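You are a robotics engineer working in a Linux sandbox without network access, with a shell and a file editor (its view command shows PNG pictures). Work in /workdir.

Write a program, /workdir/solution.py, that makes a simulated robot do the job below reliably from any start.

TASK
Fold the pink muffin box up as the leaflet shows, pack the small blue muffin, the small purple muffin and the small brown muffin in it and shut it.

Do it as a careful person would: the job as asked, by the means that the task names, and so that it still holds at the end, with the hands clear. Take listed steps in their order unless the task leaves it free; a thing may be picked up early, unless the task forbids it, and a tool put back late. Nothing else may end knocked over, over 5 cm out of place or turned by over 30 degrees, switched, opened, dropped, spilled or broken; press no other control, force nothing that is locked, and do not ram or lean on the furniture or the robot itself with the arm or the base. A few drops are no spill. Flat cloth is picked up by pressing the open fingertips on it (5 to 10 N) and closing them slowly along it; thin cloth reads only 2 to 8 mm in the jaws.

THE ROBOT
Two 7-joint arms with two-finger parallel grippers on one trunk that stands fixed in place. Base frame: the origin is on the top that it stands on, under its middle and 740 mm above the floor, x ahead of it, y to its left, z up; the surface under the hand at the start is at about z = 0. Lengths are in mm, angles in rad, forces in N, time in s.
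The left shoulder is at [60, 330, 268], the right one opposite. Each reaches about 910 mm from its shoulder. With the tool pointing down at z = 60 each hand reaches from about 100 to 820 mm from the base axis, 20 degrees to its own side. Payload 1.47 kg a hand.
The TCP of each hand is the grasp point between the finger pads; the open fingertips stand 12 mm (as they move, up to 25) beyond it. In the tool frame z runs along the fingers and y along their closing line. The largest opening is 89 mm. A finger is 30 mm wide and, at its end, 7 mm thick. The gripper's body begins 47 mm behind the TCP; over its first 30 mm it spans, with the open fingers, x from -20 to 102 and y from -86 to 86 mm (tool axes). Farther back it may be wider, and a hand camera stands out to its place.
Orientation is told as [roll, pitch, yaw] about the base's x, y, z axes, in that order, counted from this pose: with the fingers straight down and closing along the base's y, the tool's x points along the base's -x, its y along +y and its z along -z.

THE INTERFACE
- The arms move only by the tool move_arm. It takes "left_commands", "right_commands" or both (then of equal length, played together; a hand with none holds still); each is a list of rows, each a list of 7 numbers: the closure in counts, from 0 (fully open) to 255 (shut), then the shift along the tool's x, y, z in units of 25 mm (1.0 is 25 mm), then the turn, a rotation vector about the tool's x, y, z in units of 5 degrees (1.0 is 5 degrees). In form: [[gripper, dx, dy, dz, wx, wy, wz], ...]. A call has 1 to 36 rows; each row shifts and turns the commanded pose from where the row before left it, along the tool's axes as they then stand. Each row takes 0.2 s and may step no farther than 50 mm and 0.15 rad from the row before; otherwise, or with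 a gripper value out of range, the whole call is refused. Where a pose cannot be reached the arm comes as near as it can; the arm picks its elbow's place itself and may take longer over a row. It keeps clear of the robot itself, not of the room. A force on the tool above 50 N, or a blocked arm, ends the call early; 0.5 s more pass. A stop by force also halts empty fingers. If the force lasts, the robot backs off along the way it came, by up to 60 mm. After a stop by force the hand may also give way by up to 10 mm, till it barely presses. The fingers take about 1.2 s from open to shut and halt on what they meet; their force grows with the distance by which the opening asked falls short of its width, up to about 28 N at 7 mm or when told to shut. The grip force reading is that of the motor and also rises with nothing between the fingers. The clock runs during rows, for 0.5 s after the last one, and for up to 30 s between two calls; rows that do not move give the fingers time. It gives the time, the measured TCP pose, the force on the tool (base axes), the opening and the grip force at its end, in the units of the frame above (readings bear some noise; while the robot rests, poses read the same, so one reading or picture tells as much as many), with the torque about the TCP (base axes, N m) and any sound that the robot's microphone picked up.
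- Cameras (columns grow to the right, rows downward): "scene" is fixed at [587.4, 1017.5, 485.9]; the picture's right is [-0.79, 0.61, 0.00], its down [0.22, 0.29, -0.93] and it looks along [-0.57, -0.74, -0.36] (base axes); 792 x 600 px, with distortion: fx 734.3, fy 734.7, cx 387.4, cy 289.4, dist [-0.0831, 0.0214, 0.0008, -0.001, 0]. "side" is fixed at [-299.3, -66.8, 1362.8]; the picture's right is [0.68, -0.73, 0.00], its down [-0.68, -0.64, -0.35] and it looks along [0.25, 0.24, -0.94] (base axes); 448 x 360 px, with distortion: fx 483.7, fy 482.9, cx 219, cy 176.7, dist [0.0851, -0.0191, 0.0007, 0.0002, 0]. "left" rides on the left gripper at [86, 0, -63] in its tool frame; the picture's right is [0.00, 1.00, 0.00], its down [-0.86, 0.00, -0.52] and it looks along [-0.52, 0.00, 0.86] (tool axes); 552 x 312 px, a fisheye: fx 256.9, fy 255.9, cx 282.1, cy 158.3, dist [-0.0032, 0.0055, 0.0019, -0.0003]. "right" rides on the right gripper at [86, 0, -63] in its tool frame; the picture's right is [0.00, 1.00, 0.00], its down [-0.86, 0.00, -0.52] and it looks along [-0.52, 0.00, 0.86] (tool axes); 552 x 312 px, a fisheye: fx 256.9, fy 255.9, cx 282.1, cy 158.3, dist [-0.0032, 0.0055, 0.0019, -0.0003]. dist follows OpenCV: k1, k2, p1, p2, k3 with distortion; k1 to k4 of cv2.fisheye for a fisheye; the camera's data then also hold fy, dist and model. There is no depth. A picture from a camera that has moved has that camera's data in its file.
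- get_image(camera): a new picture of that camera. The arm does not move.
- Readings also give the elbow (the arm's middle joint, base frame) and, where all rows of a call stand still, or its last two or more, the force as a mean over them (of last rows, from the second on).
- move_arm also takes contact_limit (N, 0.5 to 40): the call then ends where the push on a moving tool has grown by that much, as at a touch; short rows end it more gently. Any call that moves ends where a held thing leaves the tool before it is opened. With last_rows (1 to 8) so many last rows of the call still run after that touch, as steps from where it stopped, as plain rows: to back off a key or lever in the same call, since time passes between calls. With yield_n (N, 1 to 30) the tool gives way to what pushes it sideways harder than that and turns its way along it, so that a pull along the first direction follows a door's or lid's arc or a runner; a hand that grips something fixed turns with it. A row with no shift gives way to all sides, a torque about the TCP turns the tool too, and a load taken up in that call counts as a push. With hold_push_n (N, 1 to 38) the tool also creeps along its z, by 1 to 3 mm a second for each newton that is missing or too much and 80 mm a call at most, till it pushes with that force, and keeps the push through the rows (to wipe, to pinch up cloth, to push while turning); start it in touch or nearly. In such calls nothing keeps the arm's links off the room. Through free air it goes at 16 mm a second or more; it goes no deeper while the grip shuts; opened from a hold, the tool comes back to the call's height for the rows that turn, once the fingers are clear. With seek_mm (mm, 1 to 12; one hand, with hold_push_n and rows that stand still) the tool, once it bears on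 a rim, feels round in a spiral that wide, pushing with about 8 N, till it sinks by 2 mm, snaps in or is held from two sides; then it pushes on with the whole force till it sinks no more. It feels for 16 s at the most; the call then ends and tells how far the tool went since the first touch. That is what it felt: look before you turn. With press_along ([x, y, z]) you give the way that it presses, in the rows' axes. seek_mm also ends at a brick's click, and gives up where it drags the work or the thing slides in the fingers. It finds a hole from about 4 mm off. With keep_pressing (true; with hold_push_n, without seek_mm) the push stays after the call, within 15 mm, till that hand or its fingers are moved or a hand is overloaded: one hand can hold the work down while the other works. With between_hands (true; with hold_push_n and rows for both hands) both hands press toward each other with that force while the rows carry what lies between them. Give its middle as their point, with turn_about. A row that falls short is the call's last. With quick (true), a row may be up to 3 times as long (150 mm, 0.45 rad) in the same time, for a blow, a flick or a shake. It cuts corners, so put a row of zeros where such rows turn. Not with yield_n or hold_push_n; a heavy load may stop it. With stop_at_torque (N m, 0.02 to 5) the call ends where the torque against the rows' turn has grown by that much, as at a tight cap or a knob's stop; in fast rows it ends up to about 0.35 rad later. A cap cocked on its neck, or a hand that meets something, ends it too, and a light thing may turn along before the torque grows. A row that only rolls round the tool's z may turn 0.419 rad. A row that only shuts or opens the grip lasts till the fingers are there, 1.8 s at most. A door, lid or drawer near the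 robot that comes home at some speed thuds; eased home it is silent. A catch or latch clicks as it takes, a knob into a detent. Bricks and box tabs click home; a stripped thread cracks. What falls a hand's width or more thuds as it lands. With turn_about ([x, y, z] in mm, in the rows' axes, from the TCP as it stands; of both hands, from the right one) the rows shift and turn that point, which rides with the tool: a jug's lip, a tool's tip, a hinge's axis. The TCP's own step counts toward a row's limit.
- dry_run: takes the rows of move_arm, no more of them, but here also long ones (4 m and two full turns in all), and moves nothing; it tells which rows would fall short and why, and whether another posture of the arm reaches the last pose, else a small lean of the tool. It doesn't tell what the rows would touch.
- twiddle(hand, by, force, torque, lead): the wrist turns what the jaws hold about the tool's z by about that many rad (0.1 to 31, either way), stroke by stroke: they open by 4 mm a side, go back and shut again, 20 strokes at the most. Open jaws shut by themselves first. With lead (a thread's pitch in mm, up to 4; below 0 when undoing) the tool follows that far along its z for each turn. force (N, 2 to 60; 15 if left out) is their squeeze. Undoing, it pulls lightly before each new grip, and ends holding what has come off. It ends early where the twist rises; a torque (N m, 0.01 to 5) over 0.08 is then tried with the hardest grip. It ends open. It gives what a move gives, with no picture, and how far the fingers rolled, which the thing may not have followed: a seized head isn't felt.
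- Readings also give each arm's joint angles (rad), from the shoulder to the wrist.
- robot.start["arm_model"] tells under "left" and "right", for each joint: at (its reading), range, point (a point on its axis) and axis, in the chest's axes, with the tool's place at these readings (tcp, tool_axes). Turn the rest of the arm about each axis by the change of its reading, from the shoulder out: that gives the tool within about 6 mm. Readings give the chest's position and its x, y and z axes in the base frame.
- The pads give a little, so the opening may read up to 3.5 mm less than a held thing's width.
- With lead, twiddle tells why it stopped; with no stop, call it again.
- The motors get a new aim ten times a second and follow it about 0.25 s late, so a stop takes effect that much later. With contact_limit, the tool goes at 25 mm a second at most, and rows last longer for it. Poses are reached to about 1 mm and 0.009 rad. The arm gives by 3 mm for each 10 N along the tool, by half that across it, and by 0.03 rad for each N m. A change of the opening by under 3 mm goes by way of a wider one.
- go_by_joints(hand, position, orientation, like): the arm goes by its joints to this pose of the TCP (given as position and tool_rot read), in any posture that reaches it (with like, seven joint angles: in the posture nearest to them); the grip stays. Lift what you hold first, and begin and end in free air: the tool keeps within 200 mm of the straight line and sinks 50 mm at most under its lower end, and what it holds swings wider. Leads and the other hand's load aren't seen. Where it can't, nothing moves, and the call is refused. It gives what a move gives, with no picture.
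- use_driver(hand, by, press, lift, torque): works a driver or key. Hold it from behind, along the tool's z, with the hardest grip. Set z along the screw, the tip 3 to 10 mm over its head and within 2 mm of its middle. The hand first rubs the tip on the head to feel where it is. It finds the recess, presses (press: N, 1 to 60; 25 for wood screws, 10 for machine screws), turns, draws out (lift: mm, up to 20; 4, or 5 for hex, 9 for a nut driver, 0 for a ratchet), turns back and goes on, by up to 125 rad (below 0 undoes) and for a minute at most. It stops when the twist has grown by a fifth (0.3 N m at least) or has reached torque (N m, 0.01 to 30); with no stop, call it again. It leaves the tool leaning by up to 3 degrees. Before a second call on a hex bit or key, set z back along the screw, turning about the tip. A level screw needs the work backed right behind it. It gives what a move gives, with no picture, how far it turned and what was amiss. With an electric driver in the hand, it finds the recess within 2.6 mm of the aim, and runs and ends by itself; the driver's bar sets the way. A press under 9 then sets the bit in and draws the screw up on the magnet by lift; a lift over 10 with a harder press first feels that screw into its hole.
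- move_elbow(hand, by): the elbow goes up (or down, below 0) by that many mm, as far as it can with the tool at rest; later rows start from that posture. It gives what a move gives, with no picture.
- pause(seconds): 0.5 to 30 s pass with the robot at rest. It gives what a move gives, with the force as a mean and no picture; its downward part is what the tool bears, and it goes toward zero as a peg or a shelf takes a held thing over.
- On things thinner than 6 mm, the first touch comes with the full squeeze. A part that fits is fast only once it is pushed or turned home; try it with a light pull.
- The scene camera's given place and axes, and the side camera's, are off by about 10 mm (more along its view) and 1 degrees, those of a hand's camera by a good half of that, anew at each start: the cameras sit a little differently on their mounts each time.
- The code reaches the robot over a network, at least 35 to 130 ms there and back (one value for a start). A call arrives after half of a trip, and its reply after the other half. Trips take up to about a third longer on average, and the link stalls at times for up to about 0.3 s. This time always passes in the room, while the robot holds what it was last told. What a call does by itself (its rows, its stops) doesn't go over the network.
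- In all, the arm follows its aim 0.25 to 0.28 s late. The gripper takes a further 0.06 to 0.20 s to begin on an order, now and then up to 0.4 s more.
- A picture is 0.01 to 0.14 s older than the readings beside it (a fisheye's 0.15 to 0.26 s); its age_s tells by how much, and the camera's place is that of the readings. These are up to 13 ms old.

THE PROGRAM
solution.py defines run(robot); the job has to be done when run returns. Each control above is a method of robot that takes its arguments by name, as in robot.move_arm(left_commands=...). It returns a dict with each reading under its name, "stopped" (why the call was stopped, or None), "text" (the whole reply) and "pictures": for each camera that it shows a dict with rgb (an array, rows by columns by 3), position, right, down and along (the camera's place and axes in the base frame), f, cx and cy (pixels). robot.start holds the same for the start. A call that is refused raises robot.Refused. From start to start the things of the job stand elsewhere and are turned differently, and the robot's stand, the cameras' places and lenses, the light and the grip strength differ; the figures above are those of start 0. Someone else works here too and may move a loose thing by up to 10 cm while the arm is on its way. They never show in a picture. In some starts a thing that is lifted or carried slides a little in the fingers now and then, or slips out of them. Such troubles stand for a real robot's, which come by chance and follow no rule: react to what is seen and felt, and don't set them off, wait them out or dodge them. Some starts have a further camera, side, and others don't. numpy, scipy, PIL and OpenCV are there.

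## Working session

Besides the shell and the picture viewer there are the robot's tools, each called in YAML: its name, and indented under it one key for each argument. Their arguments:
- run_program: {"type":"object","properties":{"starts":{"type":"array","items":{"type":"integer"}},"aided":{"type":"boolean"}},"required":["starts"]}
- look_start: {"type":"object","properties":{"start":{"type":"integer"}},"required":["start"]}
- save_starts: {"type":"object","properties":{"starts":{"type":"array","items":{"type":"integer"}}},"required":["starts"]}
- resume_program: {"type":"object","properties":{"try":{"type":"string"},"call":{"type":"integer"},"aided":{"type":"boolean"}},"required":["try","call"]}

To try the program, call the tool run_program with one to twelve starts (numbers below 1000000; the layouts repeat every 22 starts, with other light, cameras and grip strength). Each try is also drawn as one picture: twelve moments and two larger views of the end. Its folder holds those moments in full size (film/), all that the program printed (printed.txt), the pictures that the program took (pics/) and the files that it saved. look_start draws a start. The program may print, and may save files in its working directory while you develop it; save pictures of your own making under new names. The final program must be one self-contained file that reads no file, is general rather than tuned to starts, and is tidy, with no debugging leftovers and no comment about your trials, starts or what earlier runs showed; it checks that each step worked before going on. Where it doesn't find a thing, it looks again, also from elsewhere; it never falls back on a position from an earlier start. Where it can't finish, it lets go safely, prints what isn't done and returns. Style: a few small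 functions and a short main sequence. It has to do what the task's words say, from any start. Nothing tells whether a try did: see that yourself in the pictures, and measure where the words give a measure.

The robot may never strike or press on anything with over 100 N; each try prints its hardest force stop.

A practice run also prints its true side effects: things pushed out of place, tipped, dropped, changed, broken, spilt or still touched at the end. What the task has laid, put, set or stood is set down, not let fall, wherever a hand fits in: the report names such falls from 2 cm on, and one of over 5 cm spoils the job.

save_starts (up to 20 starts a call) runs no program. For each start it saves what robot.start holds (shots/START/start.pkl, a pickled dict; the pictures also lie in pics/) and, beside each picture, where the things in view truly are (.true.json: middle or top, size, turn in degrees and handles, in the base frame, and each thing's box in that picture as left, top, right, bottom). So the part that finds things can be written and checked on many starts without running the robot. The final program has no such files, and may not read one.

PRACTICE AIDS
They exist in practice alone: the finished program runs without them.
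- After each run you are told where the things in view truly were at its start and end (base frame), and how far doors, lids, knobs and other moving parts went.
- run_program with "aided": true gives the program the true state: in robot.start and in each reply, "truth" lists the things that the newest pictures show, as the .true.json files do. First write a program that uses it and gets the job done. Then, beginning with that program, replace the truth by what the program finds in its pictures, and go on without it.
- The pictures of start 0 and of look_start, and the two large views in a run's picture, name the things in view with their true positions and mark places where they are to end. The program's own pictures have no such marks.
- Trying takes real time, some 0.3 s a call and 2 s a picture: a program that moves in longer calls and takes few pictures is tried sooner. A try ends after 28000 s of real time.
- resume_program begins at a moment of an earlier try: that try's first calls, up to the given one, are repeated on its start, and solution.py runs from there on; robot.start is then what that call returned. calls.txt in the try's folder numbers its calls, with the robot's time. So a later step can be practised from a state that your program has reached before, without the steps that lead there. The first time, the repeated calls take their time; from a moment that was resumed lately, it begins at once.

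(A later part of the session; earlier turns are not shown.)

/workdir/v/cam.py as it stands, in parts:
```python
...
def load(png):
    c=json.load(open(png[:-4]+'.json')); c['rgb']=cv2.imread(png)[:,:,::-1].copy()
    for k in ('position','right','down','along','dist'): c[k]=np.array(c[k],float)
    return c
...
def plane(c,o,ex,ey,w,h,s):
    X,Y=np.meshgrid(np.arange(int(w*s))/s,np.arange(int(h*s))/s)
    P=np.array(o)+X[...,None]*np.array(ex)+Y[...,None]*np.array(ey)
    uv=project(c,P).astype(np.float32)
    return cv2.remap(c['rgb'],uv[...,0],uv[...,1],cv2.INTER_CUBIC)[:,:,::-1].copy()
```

View /workdir/runs/049_start6/film.png

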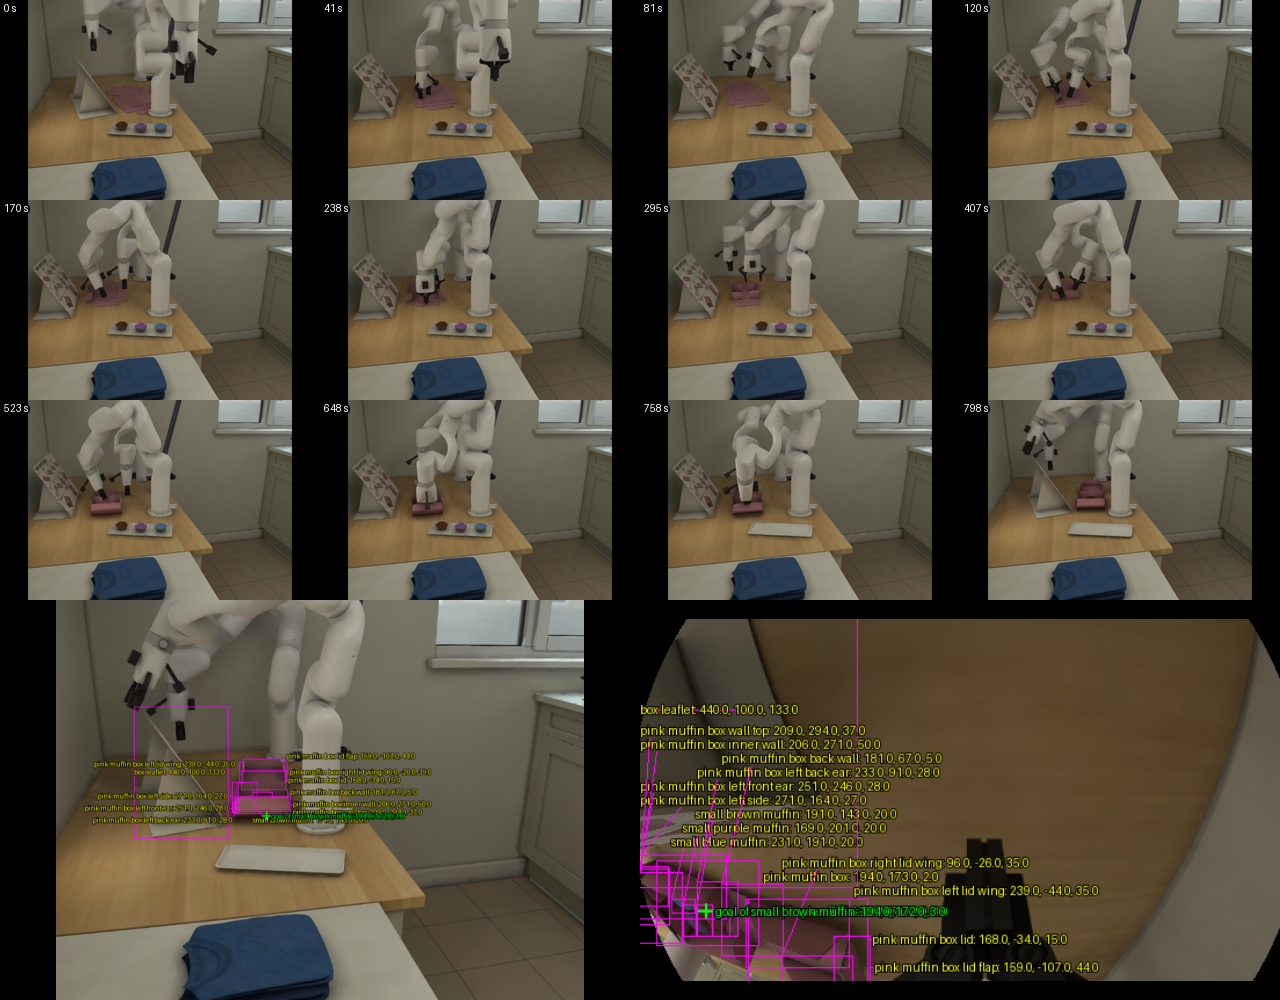

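```bash
cd /workdir; cat v/cam.py v/mont.py; cat > v/pp.py <<'E'
import pickle, cv2, numpy as np
def pics(run):
    out=[]
    with open(f'/workdir/runs/{run}/pics.pkl','rb') as f:
        while True:
            try: d=pickle.load(f)
            except EOFError: break
            d['pic']['rgb']=cv2.imdecode(d['pic']['rgb'],1); out.append(d)
    return out
def save(name, ims, cols=2, scale=1):
    ims=[cv2.resize(i,None,fx=scale,fy=scale,interpolation=cv2.INTER_CUBIC) if scale!=1 else i for i in ims]
    h=max(i.shape[0] for i in ims); w=max(i.shape[1] for i in ims)
    rows=(len(ims)+cols-1)//cols; M=np.zeros((rows*h,cols*w,3),np.uint8)
    for k,i in enumerate(ims): M[k//cols*h:k//cols*h+i.shape[0],k%cols*w:k%cols*w+i.shape[1]]=i
    cv2.imwrite('/workdir/v/'+name,M[...,::-1])
E
python3 -c "
import sys; sys.path.insert(0,'v')
from pp import *
P=pics('049_start6'); print([(d['n'],d['camera'],d['tag']) for d in P])
save('a.png',[d['pic']['rgb'] for d in P if d['tag'] in('cal','flat','ears')][:4],2,1.5)
"
```

```text
import json, cv2, numpy as np
def load(png):
    c=json.load(open(png[:-4]+'.json')); c['rgb']=cv2.imread(png)[:,:,::-1].copy()
    for k in ('position','right','down','along','dist'): c[k]=np.array(c[k],float)
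    return c
def project(c,P):
    P=np.asarray(P,float)-c['position']
    x,y,z=P@c['right'],P@c['down'],P@c['along']
    d=c['dist']
    if c['model']=='fisheye':
        r=np.hypot(x,y)+1e-9; t=np.arctan2(r,z); td=t*(1+d[0]*t**2+d[1]*t**4+d[2]*t**6+d[3]*t**8)
        u,v=x/r*td,y/r*td
    else:
        z=np.maximum(z,1e-6);a,b=x/z,y/z;r2=np.minimum(a*a+b*b,2);k=1+d[0]*r2+d[1]*r2**2+d[4]*r2**3
        u=a*k+2*d[2]*a*b+d[3]*(r2+2*a*a);v=b*k+d[2]*(r2+2*b*b)+2*d[3]*a*b
    return np.stack([c['f']*u+c['cx'],c['fy']*v+c['cy']],-1)
def plane(c,o,ex,ey,w,h,s):
    X,Y=np.meshgrid(np.arange(int(w*s))/s,np.arange(int(h*s))/s)
    P=np.array(o)+X[...,None]*np.array(ex)+Y[...,None]*np.array(ey)
    uv=project(c,P).astype(np.float32)
    return cv2.remap(c['rgb'],uv[...,0],uv[...,1],cv2.INTER_CUBIC)[:,:,::-1].copy()
import sys, cv2, numpy as np
def mont(files, cols, out, scale=1.0, labels=None):
    ims=[cv2.imread(f) if isinstance(f,str) else f for f in files]
    h=max(i.shape[0] for i in ims); w=max(i.shape[1] for i in ims)
    rows=(len(ims)+cols-1)//cols
    W=int(w*scale);H=int(h*scale)
    o=np.zeros((rows*H,cols*W,3),np.uint8)
    for k,i in enumerate(ims):
        i=cv2.resize(i,(int(i.shape[1]*scale),int(i.shape[0]*scale)),interpolation=cv2.INTER_AREA if scale<1 else cv2.INTER_CUBIC)
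        if labels: cv2.putText(i,str(labels[k]),(4,16),0,0.5,(0,255,255),1)
        o[k//cols*H:k//cols*H+i.shape[0],k%cols*W:k%cols*W+i.shape[1]]=i
    cv2.imwrite(out,o)
[(5, 'right', 'leaflet'), (7, 'right', 'first'), (12, 'right', 'drag'), (27, 'right', 'drag'), (38, 'right', 'drag'), (43, 'left', 'cal'), (45, 'left', 'cal'), (48, 'left', 'flat'), (78, 'left', 'far side'), (87, 'left', 'carried'), (127, 'left', 'near side'), (160, 'left', 'ears'), (219, 'scene', 'tabs'), (223, 'scene', 'front'), (226, 'left', 'front'), (235, 'left', 'carried'), (269, 'left', 'far wing'), (313, 'left', 'near wing'), (339, 'left', 'flap'), (358, 'left', 'back wall'), (360, 'left', 'muffins'), (362, 'left', 'muffin'), (372, 'left', 'muffin'), (382, 'left', 'muffin'), (393, 'left', 'packed'), (407, 'scene', 'shut'), (410, 'left', 'shut'), (416, 'left', 'pushed'), (418, 'left', 'leaflet2'), (422, 'scene', 'end')]
```

View /workdir/v/a.png

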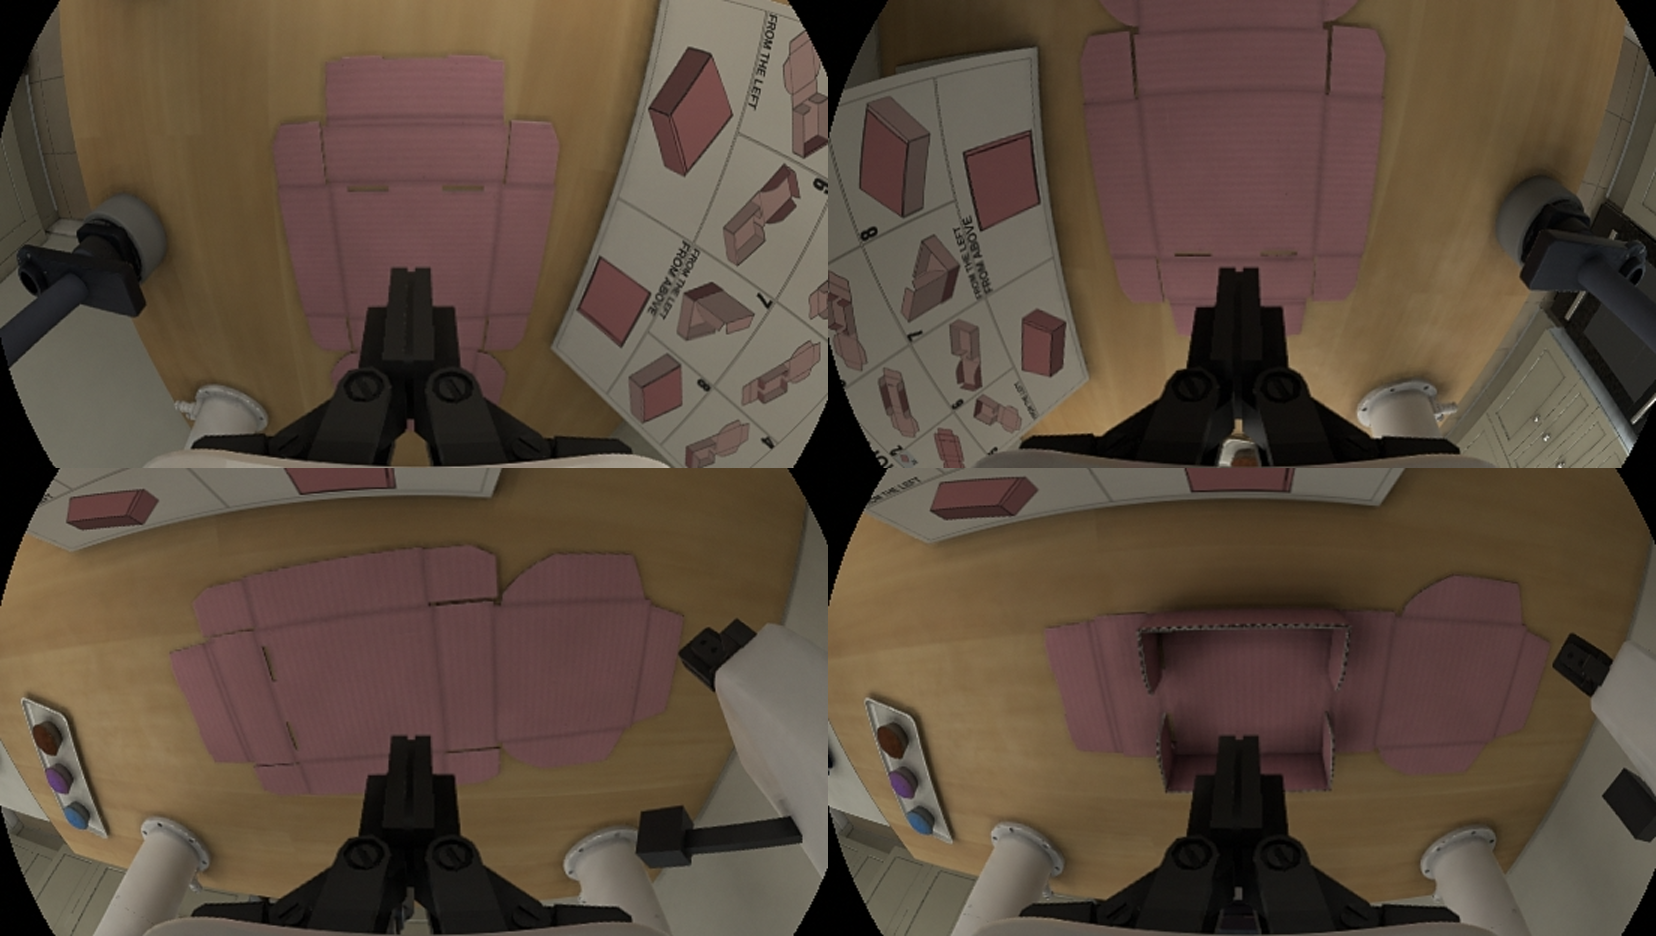

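View /workdir/v/leaflet.png

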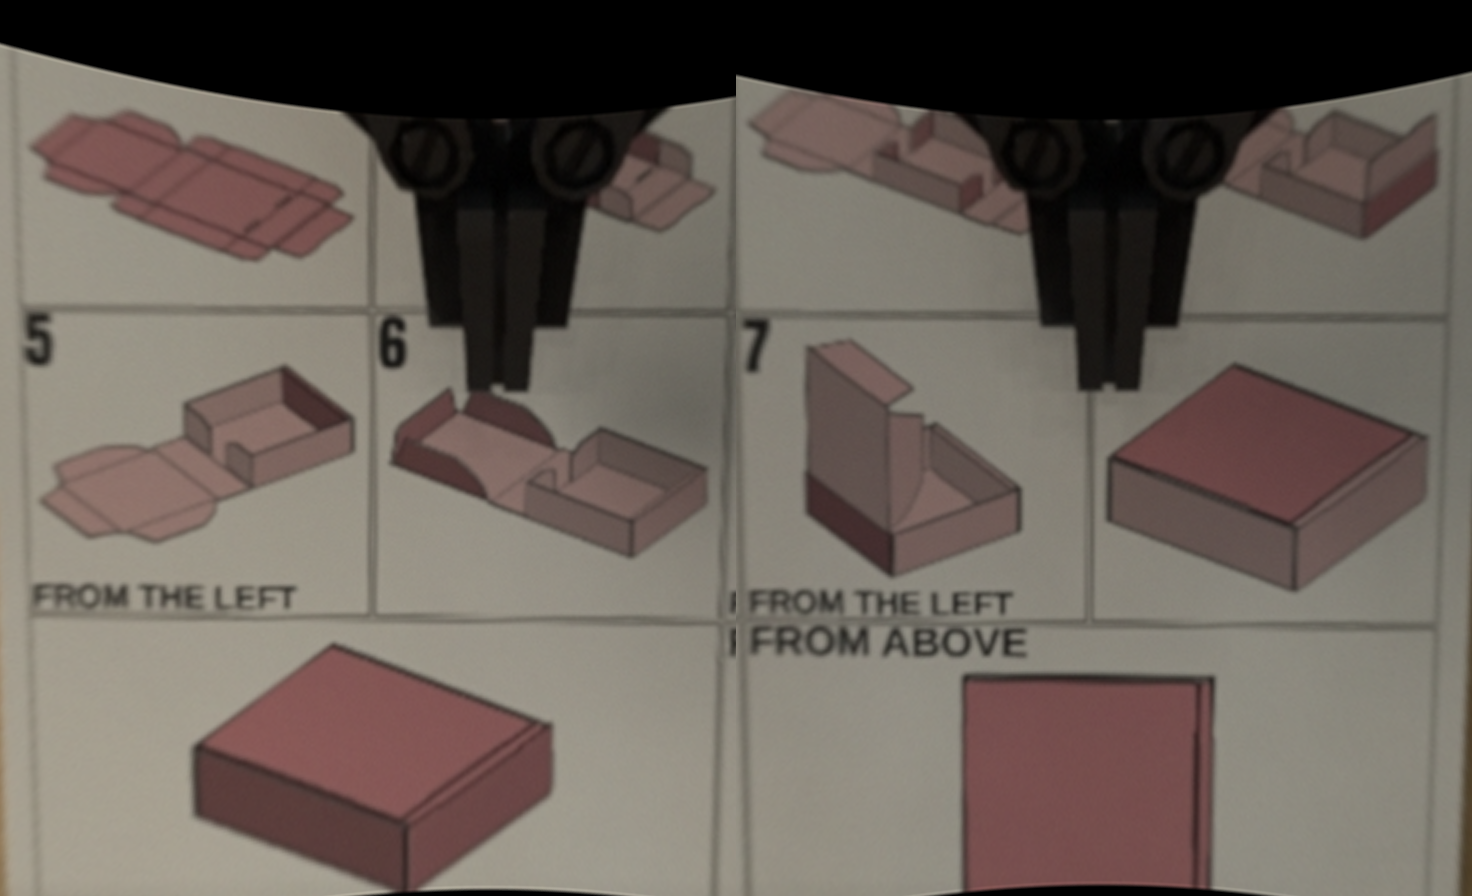

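```bash
cd /workdir; cat > /tmp/r.py <<'E'
import sys; sys.path.insert(0,'/workdir/v')
from pp import *; from cam import *
ims=[]
for run in ('049_start6','049_start0','049_start1','049_start3'):
    d=[d for d in pics(run) if d['tag']=='cal'][0]; c=d['pic']; b=d['T']['B']
    for k in ('position','right','down','along','dist'): c[k]=np.array(c[k],float)
    yaw=np.radians(b['yaw']-180); eu=np.array([np.cos(yaw),np.sin(yaw),0]); ev=np.array([-np.sin(yaw),np.cos(yaw),0])
    o=np.array([*b['centre'][:2],3.])-90*eu+205*ev
    im=plane(c,o,eu,-ev,180,145,4)[...,::-1].astype(float)
    im=np.clip((im-im.mean())*2.2+128,0,255).astype(np.uint8).copy()
    for v in range(60,206,10): cv2.line(im,(0,(205-v)*4),(12,(205-v)*4),(255,255,0)); cv2.putText(im,str(v),(14,(205-v)*4+4),0,0.4,(255,255,0))
    ims.append(im)
save('a.png',ims,2)
E
python3 /tmp/r.py
```

```text
(no output)
```

View /workdir/v/a.png

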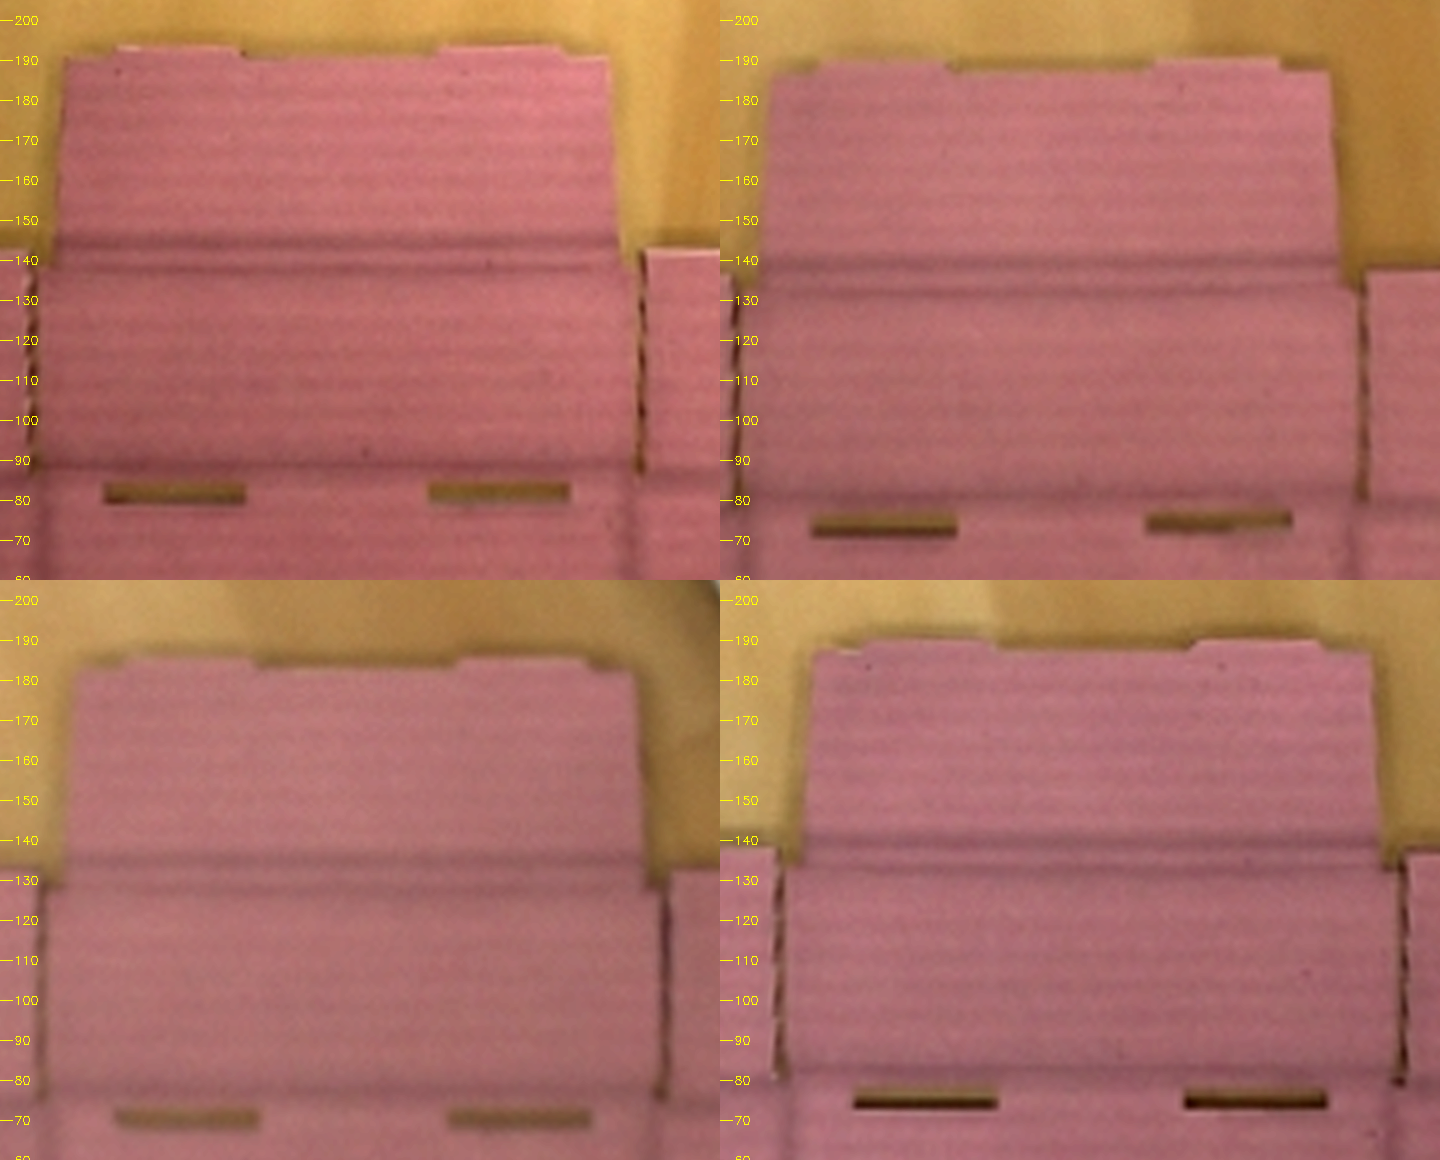

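```bash
cd /workdir; cat > /tmp/t.py <<'E'
import pickle,sys,numpy as np,glob
def recs(run):
    with open(f'{run}/rec.pkl','rb') as f:
        while True:
            try: yield pickle.load(f)
            except EOFError: return
d=lambda a:np.array([np.cos(np.radians(a)),np.sin(np.radians(a))])
shown=set()
for run in sorted(glob.glob('/workdir/runs/0*_start*')):
    T={}
    try: R=list(recs(run))
    except Exception as e: continue
    for n,r in R:
        if not isinstance(r,dict): continue
        now={t['name'].replace('pink muffin box','B'):t for t in r.get('truth',[])}
        T.update(now)
        if run.endswith('049_start6'):
            for k,t in now.items():
                if k not in shown and k.startswith('B'): shown.add(k); print(k,{a:b for a,b in t.items() if a not in('name','box')})
        try: a,b,c=[T['B '+k]['now'] for k in('front wall','wall top','inner wall')]
        except KeyError: continue
        if a+b+c>255:
            p=np.array([81.5,1.5])+51.5*d(a)+6.5*d(a+b)+50.5*d(a+b+c)
            print(run[-11:],n,a,b,c,round(a+b+c,1),p.round(1),[k[2:] for k in('B front wall','B wall top','B inner wall') if k not in now], [T['B '+k]['now'] for k in ('left side','right side','left front ear','right front ear')])
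E
python3 /tmp/t.py | cut -c1-260 | awk 'NR<18 || /049_/ || NR%3==0' | head -80
```

```text
/027_start0 23 90.5 47.2 124.3 262.0 [69.2  7.4] [] [87.2, 87.2, 89.9, 89.9]
/027_start0 24 90.5 47.7 124.2 262.4 [69.5  7.3] [] [87.2, 87.2, 89.9, 89.9]
/027_start0 25 90.5 48.6 124.2 263.3 [70.2  7.1] [] [87.2, 87.2, 89.9, 89.9]
/027_start0 26 90.5 58.3 121.0 269.8 [75.3  5.9] [] [87.6, 87.6, 90.0, 90.0]
/028_start0 37 90.6 52.9 123.4 266.9 [73.   6.4] [] [87.3, 87.3, 90.0, 90.0]
/028_start0 38 90.5 58.2 121.1 269.8 [75.3  5.9] [] [87.6, 87.6, 90.0, 90.0]
/028_start0 39 90.5 58.7 120.6 269.8 [75.3  5.8] [] [87.7, 87.7, 90.0, 90.0]
/029_start0 1 90.5 58.5 120.9 269.9 [75.4  5.8] [] [87.7, 87.7, 90.0, 90.0]
/029_start0 2 90.5 59.5 119.9 269.9 [75.3  5.7] [] [87.8, 87.8, 90.0, 90.0]
/029_start0 3 90.5 60.3 119.2 270.0 [75.4  5.7] [] [87.9, 87.9, 90.0, 90.0]
/029_start0 4 90.5 60.7 118.8 270.0 [75.4  5.6] [] [87.9, 87.9, 90.0, 90.0]
/029_start0 5 90.5 60.7 118.8 270.0 [75.4  5.6] [] [87.9, 87.9, 90.0, 90.0]
/029_start0 6 90.5 60.7 118.8 270.0 [75.4  5.6] [] [87.9, 88.0, 90.0, 90.0]
/029_start0 7 90.5 60.6 118.9 270.0 [75.4  5.6] [] [88.0, 88.0, 90.0, 90.0]
/029_start0 8 90.5 60.7 118.9 270.1 [75.4  5.6] [] [88.0, 88.0, 90.0, 90.0]
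/029_start0 9 90.5 60.7 118.8 270.0 [75.4  5.6] [] [88.0, 88.0, 90.0, 90.0]
/029_start0 10 90.5 60.7 118.8 270.0 [75.4  5.6] [] [88.0, 88.0, 90.0, 90.0]
/049_start0 192 90.5 45.1 125.2 260.8 [68.3  7.7] [] [87.9, 87.9, 89.9, 89.9]
/049_start0 193 90.5 58.1 121.3 269.9 [75.4  5.9] [] [88.1, 88.1, 90.0, 90.0]
/049_start0 194 90.3 44.3 123.5 258.1 [66.3  8.2] [] [88.1, 88.1, 89.8, 89.8]
/049_start0 195 90.5 46.9 123.4 260.8 [68.2  7.5] [] [88.2, 88.2, 89.9, 89.9]
/049_start0 196 90.4 47.5 122.3 260.2 [67.7  7.6] [] [88.3, 88.2, 89.9, 89.9]
/049_start0 197 90.4 47.5 122.3 260.2 [67.7  7.6] [] [88.3, 88.2, 89.9, 89.9]
/049_start0 198 90.4 47.5 122.3 260.2 [67.7  7.6] [] [88.3, 88.2, 89.9, 89.9]
/049_start0 199 90.4 47.6 122.3 260.3 [67.8  7.6] [] [88.3, 88.2, 89.9, 89.9]
/049_start0 200 90.3 47.6 122.2 260.1 [67.7  7.6] [] [88.3, 88.2, 89.8, 89.8]
/049_start0 201 90.2 48.9 121.0 260.1 [67.7  7.5] [] [88.3, 88.3, 89.7, 89.7]
/049_start0 202 89.7 59.9 111.8 261.4 [68.6  6.4] [] [88.3, 88.2, 89.6, 89.6]
/049_start0 203 89.3 71.8 101.5 262.6 [69.5  5. ] [] [88.3, 88.3, 89.6, 89.6]
/049_start0 204 90.0 71.1 109.0 270.1 [75.4  4.6] [] [88.4, 88.4, 89.6, 89.6]
/049_start0 205 90.0 71.1 109.0 270.1 [75.4  4.6] [] [88.4, 88.4, 89.6, 89.6]
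/049_start0 206 90.0 69.8 110.3 270.1 [75.5  4.7] [] [88.4, 88.4, 89.6, 89.6]
/049_start0 211 90.5 58.1 121.2 269.8 [75.3  5.9] [] [88.7, 88.3, 90.0, 90.0]
/049_start0 212 90.5 58.2 121.1 269.8 [75.3  5.9] [] [88.7, 88.3, 90.0, 90.0]
/049_start3 215 90.6 56.5 122.5 269.6 [75.2  6. ] [] [87.5, 87.5, 90.0, 90.0]
/049_start3 216 90.2 47.7 120.8 258.7 [66.6  7.8] [] [87.7, 87.7, 89.7, 89.7]
/049_start3 217 90.5 47.2 122.8 260.5 [67.9  7.6] [] [87.8, 87.8, 89.9, 89.9]
/049_start3 218 90.4 48.2 122.3 260.9 [68.3  7.4] [] [87.8, 87.8, 89.9, 89.9]
/049_start3 219 90.4 48.5 122.1 261.0 [68.3  7.4] [] [87.9, 87.9, 89.9, 89.9]
/049_start3 220 90.4 48.7 122.1 261.2 [68.5  7.3] [] [87.9, 87.9, 89.9, 89.9]
/049_start3 221 90.4 48.9 122.0 261.3 [68.6  7.3] [] [87.9, 87.9, 89.9, 89.9]
/049_start3 222 90.4 49.0 121.9 261.3 [68.6  7.3] [] [87.9, 87.9, 89.9, 89.9]
/049_start3 223 90.3 50.3 121.0 261.6 [68.8  7.2] [] [87.9, 87.9, 89.8, 89.8]
/049_start3 224 89.8 60.6 112.6 263.0 [69.9  6.1] [] [87.9, 87.9, 89.6, 89.6]
/049_start3 225 89.2 61.7 106.2 257.1 [65.3  6.9] [] [88.2, 88.2, 89.5, 89.5]
/049_start3 226 89.4 71.2 102.7 263.3 [70.  5.] [] [88.3, 88.3, 89.6, 89.6]
/049_start3 227 90.0 71.8 108.4 270.2 [75.5  4.5] [] [88.4, 88.4, 89.6, 89.6]
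/049_start3 228 90.0 71.8 108.3 270.1 [75.4  4.5] [] [88.4, 88.4, 89.6, 89.6]
/049_start3 229 90.0 70.7 109.4 270.1 [75.5  4.6] [] [88.4, 88.4, 89.6, 89.6]
/049_start3 234 90.5 58.7 120.7 269.9 [75.4  5.8] [] [88.5, 88.5, 90.0, 90.0]
/049_start3 235 90.5 58.7 120.7 269.9 [75.4  5.8] [] [88.5, 88.5, 90.0, 90.0]
/049_start5 209 90.4 43.1 124.0 257.5 [65.7  8.4] [] [87.1, 87.1, 89.9, 89.9]
/049_start5 210 90.6 57.4 121.8 269.8 [75.3  5.9] [] [87.5, 87.5, 90.0, 90.0]
/049_start5 211 90.1 49.7 119.7 259.5 [67.2  7.5] [] [87.7, 87.7, 89.6, 89.6]
/049_start5 212 90.4 48.1 122.1 260.6 [68.   7.5] [] [87.8, 87.8, 89.9, 89.9]
/049_start5 213 90.4 48.4 121.6 260.4 [67.8  7.5] [] [87.8, 87.8, 89.9, 89.9]
/049_start5 214 90.4 48.5 121.5 260.4 [67.8  7.5] [] [87.8, 87.8, 89.9, 89.9]
/049_start5 215 90.4 48.6 121.5 260.5 [67.9  7.5] [] [87.8, 87.8, 89.9, 89.9]
/049_start5 216 90.4 48.6 121.4 260.4 [67.8  7.5] [] [87.8, 87.8, 89.9, 89.9]
/049_start5 217 90.4 48.6 121.4 260.4 [67.8  7.5] [] [87.8, 87.8, 89.9, 89.9]
/049_start5 218 90.1 50.7 119.7 260.5 [68.   7.3] [] [87.8, 87.8, 89.7, 89.7]
/049_start5 219 89.2 72.4 100.0 261.6 [68.7  5.1] [] [88.3, 88.3, 89.6, 89.6]
/049_start5 220 89.2 72.6 99.8 261.6 [68.7  5.1] [] [88.3, 88.3, 89.5, 89.5]
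/049_start5 221 89.9 69.5 108.9 268.3 [74.   4.8] [] [88.3, 88.3, 89.7, 89.8]
/049_start5 222 89.9 69.5 109.0 268.4 [74.1  4.8] [] [88.3, 88.3, 89.6, 89.8]
/049_start5 223 89.9 71.5 108.7 270.1 [75.5  4.6] [] [88.4, 88.4, 89.6, 89.6]
/049_start5 228 90.5 59.7 119.7 269.9 [75.3  5.7] [] [88.4, 88.4, 90.0, 90.0]
/049_start5 229 90.5 59.8 119.7 270.0 [75.4  5.7] [] [88.4, 88.4, 90.0, 90.0]
B {'centre': [152.0, 137.0, 2.0], 'size': [153.0, 163.0, 3.0], 'yaw': -164.0, 'tilt': 0, 'foot_top_z': [0.0, 3.0]}
B left lid wing {'centre': [297.0, -42.0, 2.0], 'handles': [[315.0, -50.0, 2.0]], 'moves': 'turns', 'axis': [0.27, -0.96, 0.0], 'pivot': [278.0, -45.0, 2.0], 'now': 0.0, 'shut_open': [90.0, 0.0]}
B lid {'centre': [208.0, -64.0, 2.0], 'moves': 'turns', 'axis': [-0.96, -0.27, 0.0], 'pivot': [188.0, 10.0, 2.0], 'now': 0.0, 'shut_open': [90.0, 0.0]}
B right back ear {'centre': [82.0, 7.0, 2.0], 'handles': [[92.0, -13.0, 2.0]], 'moves': 'turns', 'axis': [-0.96, -0.27, 0.0], 'pivot': [74.0, 34.0, 2.0], 'now': 0.0, 'shut_open': [90.0, 0.0]}
B right side {'centre': [53.0, 110.0, 2.0], 'moves': 'turns', 'axis': [-0.27, 0.96, 0.0], 'pivot': [78.0, 117.0, 2.0], 'now': -0.0, 'shut_open': [90.0, 0.0]}
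B right front ear {'centre': [25.0, 213.0, 2.0], 'handles': [[22.0, 236.0, 2.0]], 'moves': 'turns', 'axis': [0.96, 0.27, 0.0], 'pivot': [32.0, 185.0, 2.0], 'now': -0.0, 'shut_open': [90.0, 0.0]}
/049_start6 207 90.6 54.0 123.2 267.8 [73.7  6.3] [] [87.5, 87.4, 90.0, 90.0]
/049_start6 208 90.2 48.0 120.8 259.0 [66.8  7.8] [] [87.6, 87.6, 89.7, 89.7]
/049_start6 209 90.4 45.6 123.1 259.1 [66.9  7.9] [] [87.7, 87.7, 89.9, 89.9]
/049_start6 210 90.4 46.4 122.4 259.2 [66.9  7.8] [] [87.7, 87.7, 89.9, 89.9]
/049_start6 211 90.4 46.5 122.3 259.2 [66.9  7.8] [] [87.8, 87.7, 89.9, 89.9]
/049_start6 212 90.4 46.6 122.3 259.3 [67.   7.8] [] [87.8, 87.7, 89.9, 89.9]
```

```bash
cd /workdir; f() { cut -c1-190 | grep -v -e GAP; }; echo == 7; cat runs/049_start7/log.txt | f | tail -8; echo == 9; sed -n '88,132p' runs/049_start9/log.txt | f; echo == 0; sed -n '280,298p' runs/049_start0/log.txt | f
```

```text
== 7
#10 push_leaflet L[ 501.2 -167.7 20.1] w80 | leaf(604,-163 y-90)
#11 push_leaflet L[ 401.6 -167.3 110.1] w80 |
#12 see L[ 244.6 -254.4 215.5] w0 |
#13 see pic left |
#14 touch_down L[ 221.3 -241. 180.5] w35 | left hand out of reach, approached as far as the arm can: row 2 (row 2: the arm would meet the other arm; short by 32.0 mm and 0.07 rad)
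TROUBLE the left hand cannot reach its place
#15 run pic scene |
END 24.0
== 9
#86 carry L[412.3 -9.3 21.4] w3 | B(336,-9 y0.0)
#87 carry L[412.3 -9.3 21.2] w30 | LS84
#88 rise L[412. -9.9 101.1] w30 |
#89 park R[ 429. -252.3 106. ] w0 |
#90 see L[421.6 -50. 213.2] w0 |
#91 see pic left |
#92 fold_beside L[353.6 39.8 129.1] w0 |
#93 touch_down L[342.9 38.2 12.3] w0 |
#94 touch_down L[342.8 37.2 8.3] w0 row 6: TOUCH | B(336,-10 y0.0)
#95 hold_down L[341.9 38.1 7.7] w0 F[ 0 -5 11] | B(336,-9 y0.0)
#96 hold_down L[341.9 38.1 7.3] w0 F[ 1 -1 28] |
#97 fold_beside R[183.8 -14.2 99.8] w0 |
#98 lift_panel R[184. -13.6 3.5] w0 |
#99 lift_panel R[185.8 -13.6 1.1] w0 |
#100 lift_panel R[186.2 -14.6 0.5] w0 |
#101 swing R[192.5 -15. 0.1] w0 row 6: TOUCH |
#102 swing R[193.4 -14.2 1.1] w0 F[-2 -1 2] |
#103 come_back R[185. -13.8 4. ] w0 |
#104 lift_panel R[185.3 -13.2 1.3] w0 |
#105 lift_panel R[185.7 -14.1 1.3] w0 |
#106 swing R[193.6 -12.8 0. ] w0 F[-1 -1 1] row 8: TOUCH |
#107 swing R[193.6 -13.3 1.2] w0 F[-7 1 0] |
#108 swing R[232.7 -13.9 28.7] w0 | B(338,-10 y1.0)
#109 come_back R[186.4 -13.4 4.3] w0 |
#110 lift_panel R[185.1 -14.2 0.6] w0 |
#111 lift_panel R[186.8 -14.5 0.5] w0 |
#112 swing R[186.5 -14.8 0. ] w0 row 2: TOUCH |
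#113 swing R[190.3 -13. 1.1] w0 |
#114 come_back R[185.6 -14.3 4.4] w0 |
#115 lift_panel R[185.6 -14.1 0.8] w0 |
#116 lift_panel R[187. -14.6 0.8] w0 |
#117 swing R[187.8 -14.3 0. ] w0 row 3: TOUCH |
#118 swing R[191.4 -12.9 1. ] w0 |
#119 come_back R[185.8 -14.4 3.4] w0 |
TROUBLE carried a panel did not come up with the finger
#120 stage pic scene |
#121 stage R[185.8 -14.4 3.4] w0 |
#122 rise R[186.2 -15.4 129.7] w0 |
#123 stage L[343. 38.1 7.3] w0 F[ 2 0 30] |
#124 rise L[333. 42. 116.8] w0 | B(336,-9 y1.0)
#125 stage L[334.1 173.9 156.4] w0 |
#126 look R[231.1 -29.9 124.8] w0 row 3: the arm was blocked (forearm on something outside) | the right forearm leant on something, up to 32 N
TROUBLE the right hand was stopped in row 3 (right hand): the arm was blocked (forearm on something outside); the commanded pose is now the measured one
#127 run pic scene |
END 201.7
== 0
#265 park R[ 428.9 -254. 103.3] w0 |
#266 see L[418.5 109.4 214.9] w0 |
#267 see pic left |
#268 fold_beside L[349.5 68.1 130.1] w0 |
#269 touch_down L[340.7 69.5 13. ] w0 |
#270 touch_down L[340.7 71.2 8.2] w0 F[0 0 2] row 7: TOUCH | B(336,228 y-1.0) LID4
#271 hold_down L[340.5 71.2 7.5] w0 F[ 5 0 12] |
#272 hold_down L[340.4 71.1 7.2] w0 F[ 4 2 27] | B(335,228 y-1.0)
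#273 fold_beside R[208.9 -4. 104.5] w0 | right hand out of reach, approached as far as the arm can: row 6 (row 6: the arm would meet the other arm; short by 9.0 mm and 0.122 rad)
TROUBLE far wing the right hand cannot reach its place
#274 stage pic scene |
#275 stage R[209.4 -4.2 104.6] w0 |
#276 rise R[209.3 -4.2 104.6] w0 | right hand out of reach, approached as far as the arm can: row 1 (row 1: the arm would meet the other arm; short by 9.0 mm and 0.0 rad)
TROUBLE the right hand cannot reach its place
#277 run pic scene |
END 506.1
```

```bash
cd /workdir; f() { cut -c1-190 | grep -v -e GAP -e touch_down -e ' rise ' -e ' see '; }; sed -n '/raise_back_wall/,$p' runs/049_start6/log.txt | f
```

```text
#340 raise_back_wall L[331.5 262.4 117.7] w0 |
#343 hold_down L[330.2 254.5 7.7] w0 F[0 0 8] |
#344 hold_down L[330.2 254.5 7.5] w0 F[ 0 -3 13] |
#345 raise_back_wall R[334.5 -61. 97.3] w40 |
#346 raise_back_wall R[331.9 -55.6 16. ] w40 |
#347 raise_back_wall R[330.9 -54.8 15.2] w3 | FL90
#348 raise_back_wall R[328.8 3.7 143.1] w3 F[-1 -3 1] | LID14 FL86
#349 raise_back_wall R[328.9 4.7 143.4] w36 | BW6 FL90
#350 raise_back_wall R[331.4 -73.3 11.3] w0 | LID-3
#351 sweep_lid R[331. 193.2 175. ] w0 | BW8 LID0
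#352 sweep_lid R[329.6 0.2 116.6] w0 |
#353 raise_back_wall R[328.5 -41.4 116.7] w0 |
#355 look R[339.1 -98.9 119.6] w0 |
#356 park R[ 430.9 -253. 106.9] w0 |
#359 swing_to L[400.5 515.9 214.8] w0 |
#360 main pic left |
#361 swing_to L[105.1 536.6 121.5] w81 |
#362 main pic left |
#363 pick_muffin L[102.9 537.8 15.7] w81 |
#364 pick_muffin L[104. 537.1 17.3] w53 | bl(104,538,21)
#365 pick_muffin L[105.7 537.3 103.4] w53 | bl(106,538,106)
#366 swing_to L[362.1 254.2 106.2] w53 | bl(363,254,110)
#367 set_muffin L[362.6 253.6 22.8] w53 | FW51 RFE86 bl(363,254,26)
#368 set_muffin L[362.8 254.1 18.9] w53 row 5: TOUCH | FW50 IW79 bl(364,254,22)
#369 set_muffin L[362.8 253.2 20.3] w62 | BW7 FW47 RFE85 RS85 bl(363,254,20)
#371 swing_to L[191.6 520.7 121. ] w82 |
#372 main pic left |
#373 pick_muffin L[191.6 520.2 16.6] w82 |
#374 pick_muffin L[191.6 519.8 17.7] w53 |
#375 pick_muffin L[191.1 518.8 102.2] w53 | pu(191,519,105)
#376 swing_to L[298.1 256.2 105. ] w53 | pu(298,256,108)
#377 set_muffin L[299.6 254.5 22.1] w53 | pu(300,254,25)
#378 set_muffin L[300.1 254.1 16.6] w53 row 7: TOUCH | pu(300,254,20)
#379 set_muffin L[299.7 254.1 17.9] w61 | FW44 IW79 RS84
#381 swing_to L[272. 487.3 119.6] w82 |
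#382 main pic left |
#383 pick_muffin L[274.1 485.6 15.8] w82 |
#384 pick_muffin L[273.8 487.1 17.2] w53 |
#385 pick_muffin L[273.7 487.5 101.6] w53 | br(273,487,105)
#386 swing_to L[331.1 199. 105.1] w53 | br(331,200,108)
#387 set_muffin L[330.9 198.3 21.9] w53 | br(331,199,25)
#388 set_muffin L[331.2 199.6 16.1] w53 row 7: TOUCH | br(331,200,20)
#389 set_muffin L[331.2 199.5 17.5] w60 |
#391 park R[ 430. -252.2 105.9] w0 |
#394 shut_lid L[332.4 333.1 106.2] w0 |
#395 shut_lid L[332.3 324.2 41.5] w0 F[1 2 3] | B(330,214 y0.0) FW24 IW84 RFE81 RS88 WT43 bl(363,236,20) br(331,183,20) pu(300,237,20)
#396 shut_lid R[331.4 -49. 103.6] w0 | IW85 RFE82 RS89 bl(362,235,20) pu(299,237,20)
#397 sweep_lid R[330.7 234.4 128.4] w0 | br(330,182,20) pu(299,236,20)
#398 sweep_lid R[331.1 249.6 91.1] w0 |
#399 shut_lid L[330.9 305.1 62.9] w0 | FW36 IW80 RFE84 RS85 WT40
#400 sweep_lid R[330.7 253.2 78.8] w0 |
#401 shut_lid L[330.6 333. 65.4] w0 |
#402 shut_lid R[331. 256.2 52.1] w0 |
#403 shut_lid R[331.2 256.3 52.6] w0 |
#404 shut_lid R[331.5 254. 67.1] w0 |
#405 shut_lid L[331. 368.3 147.8] w0 |
#407 main pic scene |
#408 park R[ 429.7 -254.1 108.4] w0 |
#411 restore L[430.4 212.7 110.1] w70 |
#412 restore L[429.9 213.2 26.1] w70 |
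#413 restore L[289. 160.7 28.4] w70 F[ 4 -3 -1] | B(194,174 y-7.0) FW40 IW79 LS92 RS84 bl(231,191,20) br(192,143,20) pu(169,201,20)
#414 restore L[296.3 163.6 117.4] w70 | B(194,173 y-7.0) FW39 LS88 br(191,143,20)
#417 restore L[478.1 118.8 299.9] w70 |
#418 restore pic left |
#419 restore L[706.2 116.1 244.5] w70 |
#420 restore L[517.9 142.9 243.8] w70 F[2 0 2] | leaf(440,100 y-77)
#421 restore L[531.1 144.8 299.4] w70 |
#422 main pic scene |
END 798.2
```

```bash
cd /workdir; for s in 0 6 1 9 3 12 5; do echo "== $s"; grep -E " (swing|fold_beside|fold_flap|fold_front) " runs/049_start$s/log.txt | python3 -c "
import sys,re
out=''
for l in sys.stdin:
    w=l.split()
    if w[1]!='swing':
        if out: print(out); out=''
        continue
    m=re.search(r'\[\s*(\S+)\s+(\S+)\s+(\S+)\s*\]',l); F=re.search(r'F\[\s*(\S+)\s+(\S+)\s+(\S+)\s*\]',l)
    z=float(m.group(3)); f=','.join(F.groups()) if F else '-'
    if not out: out=w[0]+' '
    if 'TOUCH' in l: out+=' |T z%.1f'%z
    elif z<12: out+=' P z%.1f (%s)'%(z,f)
    else: out+=' S z%.0f (%s) %s'%(z,f,' '.join(x for x in l.split('|')[1].split() if re.match(r'(LS|RS|IW|LW|RW|FL|FW)',x)))
print(out)
"; done | cut -c1-330; grep -n GAP runs/049_start0/log.txt | tail -5 | cut -c1-200
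```

```text
== 0
#61  |T z-0.1 P z-0.1 (6,-3,2) S z33 (9,-3,3) LS41 |T z3.1 P z3.2 (6,0,1) S z26 (6,-1,0) LS47
#100  |T z0.1 P z0.3 (-6,0,0) S z33 (-) RS10 |T z1.2 P z1.0 (-8,-1,0) S z33 (-4,0,1) RS52 |T z3.0 P z4.1 (-4,0,1) S z27 (-4,-1,-2) RS54
#169  |T z0.5 P z0.9 (-1,8,1) S z34 (-2,8,2) IW15 |T z2.6 P z2.6 (1,7,0) S z27 (0,6,2) IW12
#243  |T z1.3 P z0.5 (7,-1,0) S z26 (-) LW13 |T z1.3 P z1.3 (5,-1,2) S z29 (7,-1,3) LW60 |T z3.6 P z3.6 (4,-1,2) S z22 (4,0,0) LW65

== 6
#58  |T z1.1 P z0.0 (7,0,1) S z34 (9,-1,2) LS39 |T z3.0 P z2.5 (5,-1,1) S z26 (5,2,-1) LS45
#97  |T z-0.4 P z0.1 (-6,0,0) S z32 (-) RS7 |T z-0.2 P z1.1 (-) |T z0.3 P z0.8 (-6,1,-1) S z33 (-6,-1,0) RS49 |T z3.7 P z3.6 (-5,0,2) S z27 (-4,-1,-1) RS52
#170  |T z0.1 P z0.5 (1,4,0) S z33 (-1,9,2) FW2 IW15 |T z3.7 P z4.2 (0,6,1) S z28 (0,6,1) FW2 IW12
#187  |T z-0.2 P z1.0 (-) |T z0.3 P z0.6 (-1,7,0) S z39 (-2,8,3) FW42 IW81 |T z2.8 P z3.4 (-1,5,2) S z31 (-1,3,0) FW52
#245  |T z0.8 P z0.9 (9,-1,0) S z27 (2,-1,1) LW14 |T z0.7 P z0.6 (8,0,2) S z27 (6,-2,2) LW60 |T z3.5 P z3.2 (5,0,1) S z22 (4,1,-1) LW64
#279  |T z-0.1 P z0.0 (-) |T z1.1 P z1.6 (-7,2,-1) S z28 (-) RW8 |T z-0.3 P z0.7 (-) |T z0.5 P z0.8 (-6,-1,0) S z28 (-7,-2,1) RW51 |T z3.6 P z3.4 (-5,-1,0) S z23 (-5,0,0) RW54
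#323  |T z0.9 P z1.2 (0,-8,0) S z32 (0,-8,4) FL46 |T z2.7 P z3.8 (0,-6,1) S z25 (-2,-4,1) FL55
== 1
#62  |T z1.2 P z0.7 (6,-2,1) S z34 (7,-7,3) LS42 |T z1.7 P z1.3 (4,-3,0) S z25 (6,-2,0) LS47
#100  |T z0.3 P z0.6 (-7,0,0) S z33 (-) RS10 |T z-0.1 P z0.3 (-6,-2,1) S z33 (-5,0,0) RS53 |T z3.0 P z3.4 (-6,-2,1) S z26 (-6,-1,0) RS54
#144  |T z0.9 P z1.1 (7,0,0) S z30 (9,-2,3) LW42 |T z2.5 P z2.3 (4,-1,1) S z22 (5,0,-1) LW47
#172  |T z0.1 P z0.4 (-7,-1,0) S z27 (-9,-3,2) RW40 |T z4.6 P z5.1 (-5,-1,1) S z25 (-6,0,1) RW46
#201  |T z0.6 P z0.5 (-3,-9,1) S z31 (-3,-10,7) FL45 |T z3.2 P z3.3 (2,-6,2) S z25 (1,-4,1) FL54
== 9
#63  |T z1.0 P z0.5 (6,-1,0) S z34 (8,-4,2) LS42 |T z2.5 P z2.3 (4,-2,1) S z26 (5,-4,0) LS49
#101  |T z0.1 P z1.1 (-2,-1,2) |T z0.0 P z1.2 (-7,1,0) S z29 (-)  |T z0.0 P z1.1 (-) |T z0.0 P z1.0 (-)
== 3
#71  |T z1.3 P z1.0 (6,-3,2) S z30 (-) LS8 |T z0.9 P z-0.3 (8,-3,1) S z32 (7,-3,2) LS51 |T z3.4 P z3.5 (5,-1,2) S z25 (4,-1,-1) LS53
#115  |T z0.5 P z0.3 (-6,0,0) S z33 (-) RS6 |T z-0.1 P z0.0 (-7,-1,1) S z32 (-6,-3,1) RS47 |T z3.9 P z4.0 (-4,1,1) S z27 (-3,0,-2) RS49
#183  |T z0.5 P z0.6 (1,8,0) S z34 (-1,10,3) FW2 IW15 |T z3.2 P z3.5 (-1,7,0) S z27 (-2,7,2) FW3 IW10
#200  |T z0.7 P z1.3 (-1,7,0) S z41 (-1,7,5) FW43 IW81 |T z3.0 P z4.2 (0,5,0) S z32 (0,4,0) FW54
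#265  |T z0.3 P z0.0 (7,-1,2) S z27 (9,-3,2) LW40 |T z4.0 P z4.1 (4,0,0) S z23 (5,0,1) LW46
#302  |T z0.0 P z2.0 (-) |T z0.7 P z1.0 (-6,-1,0) S z28 (-) RW6 |T z0.0 P z1.1 (-6,-2,0) S z28 (-8,-3,2) RW46 |T z3.9 P z4.3 (-5,1,1) S z24 (-3,-2,-1) RW51
#341  |T z1.1 P z0.6 (1,-6,-1) S z31 (0,-7,3) FL45 |T z2.9 P z2.6 (1,-5,2) S z24 (0,-4,1) FL51
== 12
#47  |T z1.2 P z1.0 (7,-1,0) S z31 (-) LS11 |T z0.9 P z0.8 (6,-2,0) S z32 (7,-3,3) LS54 |T z4.1 P z3.9 (4,-1,0) S z27 (4,0,-1) LS58
#91  |T z0.1 P z0.4 (-8,0,0) S z32 (-) RS6 |T z0.3 P z0.4 (-6,0,0) S z32 (-6,-3,1) RS45 |T z4.4 P z4.9 (-5,0,1) S z27 (-6,0,0) RS47
#135  |T z1.7 P z0.7 (8,1,3) S z29 (10,0,2) LW39 |T z3.4 P z3.6 (5,2,1) S z23 (6,1,0) LW45
#171  |T z0.3 P z2.3 (-) |T z0.4 P z1.8 (-8,-2,0) S z29 (-) RW5 |T z0.4 P z0.8 (-8,-2,0) S z28 (-8,-2,1) RW48 |T z2.8 P z3.6 (-6,0,1) S z23 (-4,-1,0) RW50
#210  |T z1.6 P z1.2 (2,-4,2) S z31 (0,-7,4) FL44 |T z3.0 P z2.8 (0,-4,1) S z24 (-1,-4,1) FL53
== 5
#70  |T z0.7 P z0.5 (6,-3,0) S z30 (-) LS13 |T z0.7 P z0.2 (6,-3,1) S z32 (6,-3,2) LS58 |T z4.2 P z3.2 (4,-2,1) S z25 (3,-1,-1) LS58
#114  |T z-0.2 P z1.7 (-) |T z0.0 P z0.3 (-6,0,1) S z33 (-) RS7 |T z1.1 P z2.1 (-5,0,0) S z33 (-6,-2,0) RS48 |T z4.6 P z4.4 (-3,-2,0) S z27 (-4,0,-2) RS50
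#187  |T z1.2 P z2.6 (-1,8,0) S z36 (-2,6,3) IW16 |T z3.3 P z3.5 (-1,6,2) S z27 (-1,6,1) IW12
268:  GAP 19 [338.8  47.  114.3   0. ] [338.3  28.3 111.8   0. ] row 8
270:  GAP 18 [315.6  19.1 132.3   0. ] [333.   13.6 134.7   0. ] row 0
288:  GAP -6 [248.9 103.7 377.4  58. ] [191.8  19.6 371.4  50. ] row 6
292:  GAP 8 [249.4 104.  377.4  58. ] [208.4  -4.2 376.1  50. ] row 0
294:  GAP 9 [249.4 104.  377.4  58. ] [209.1  -4.9 386.2  50. ] row 0
```

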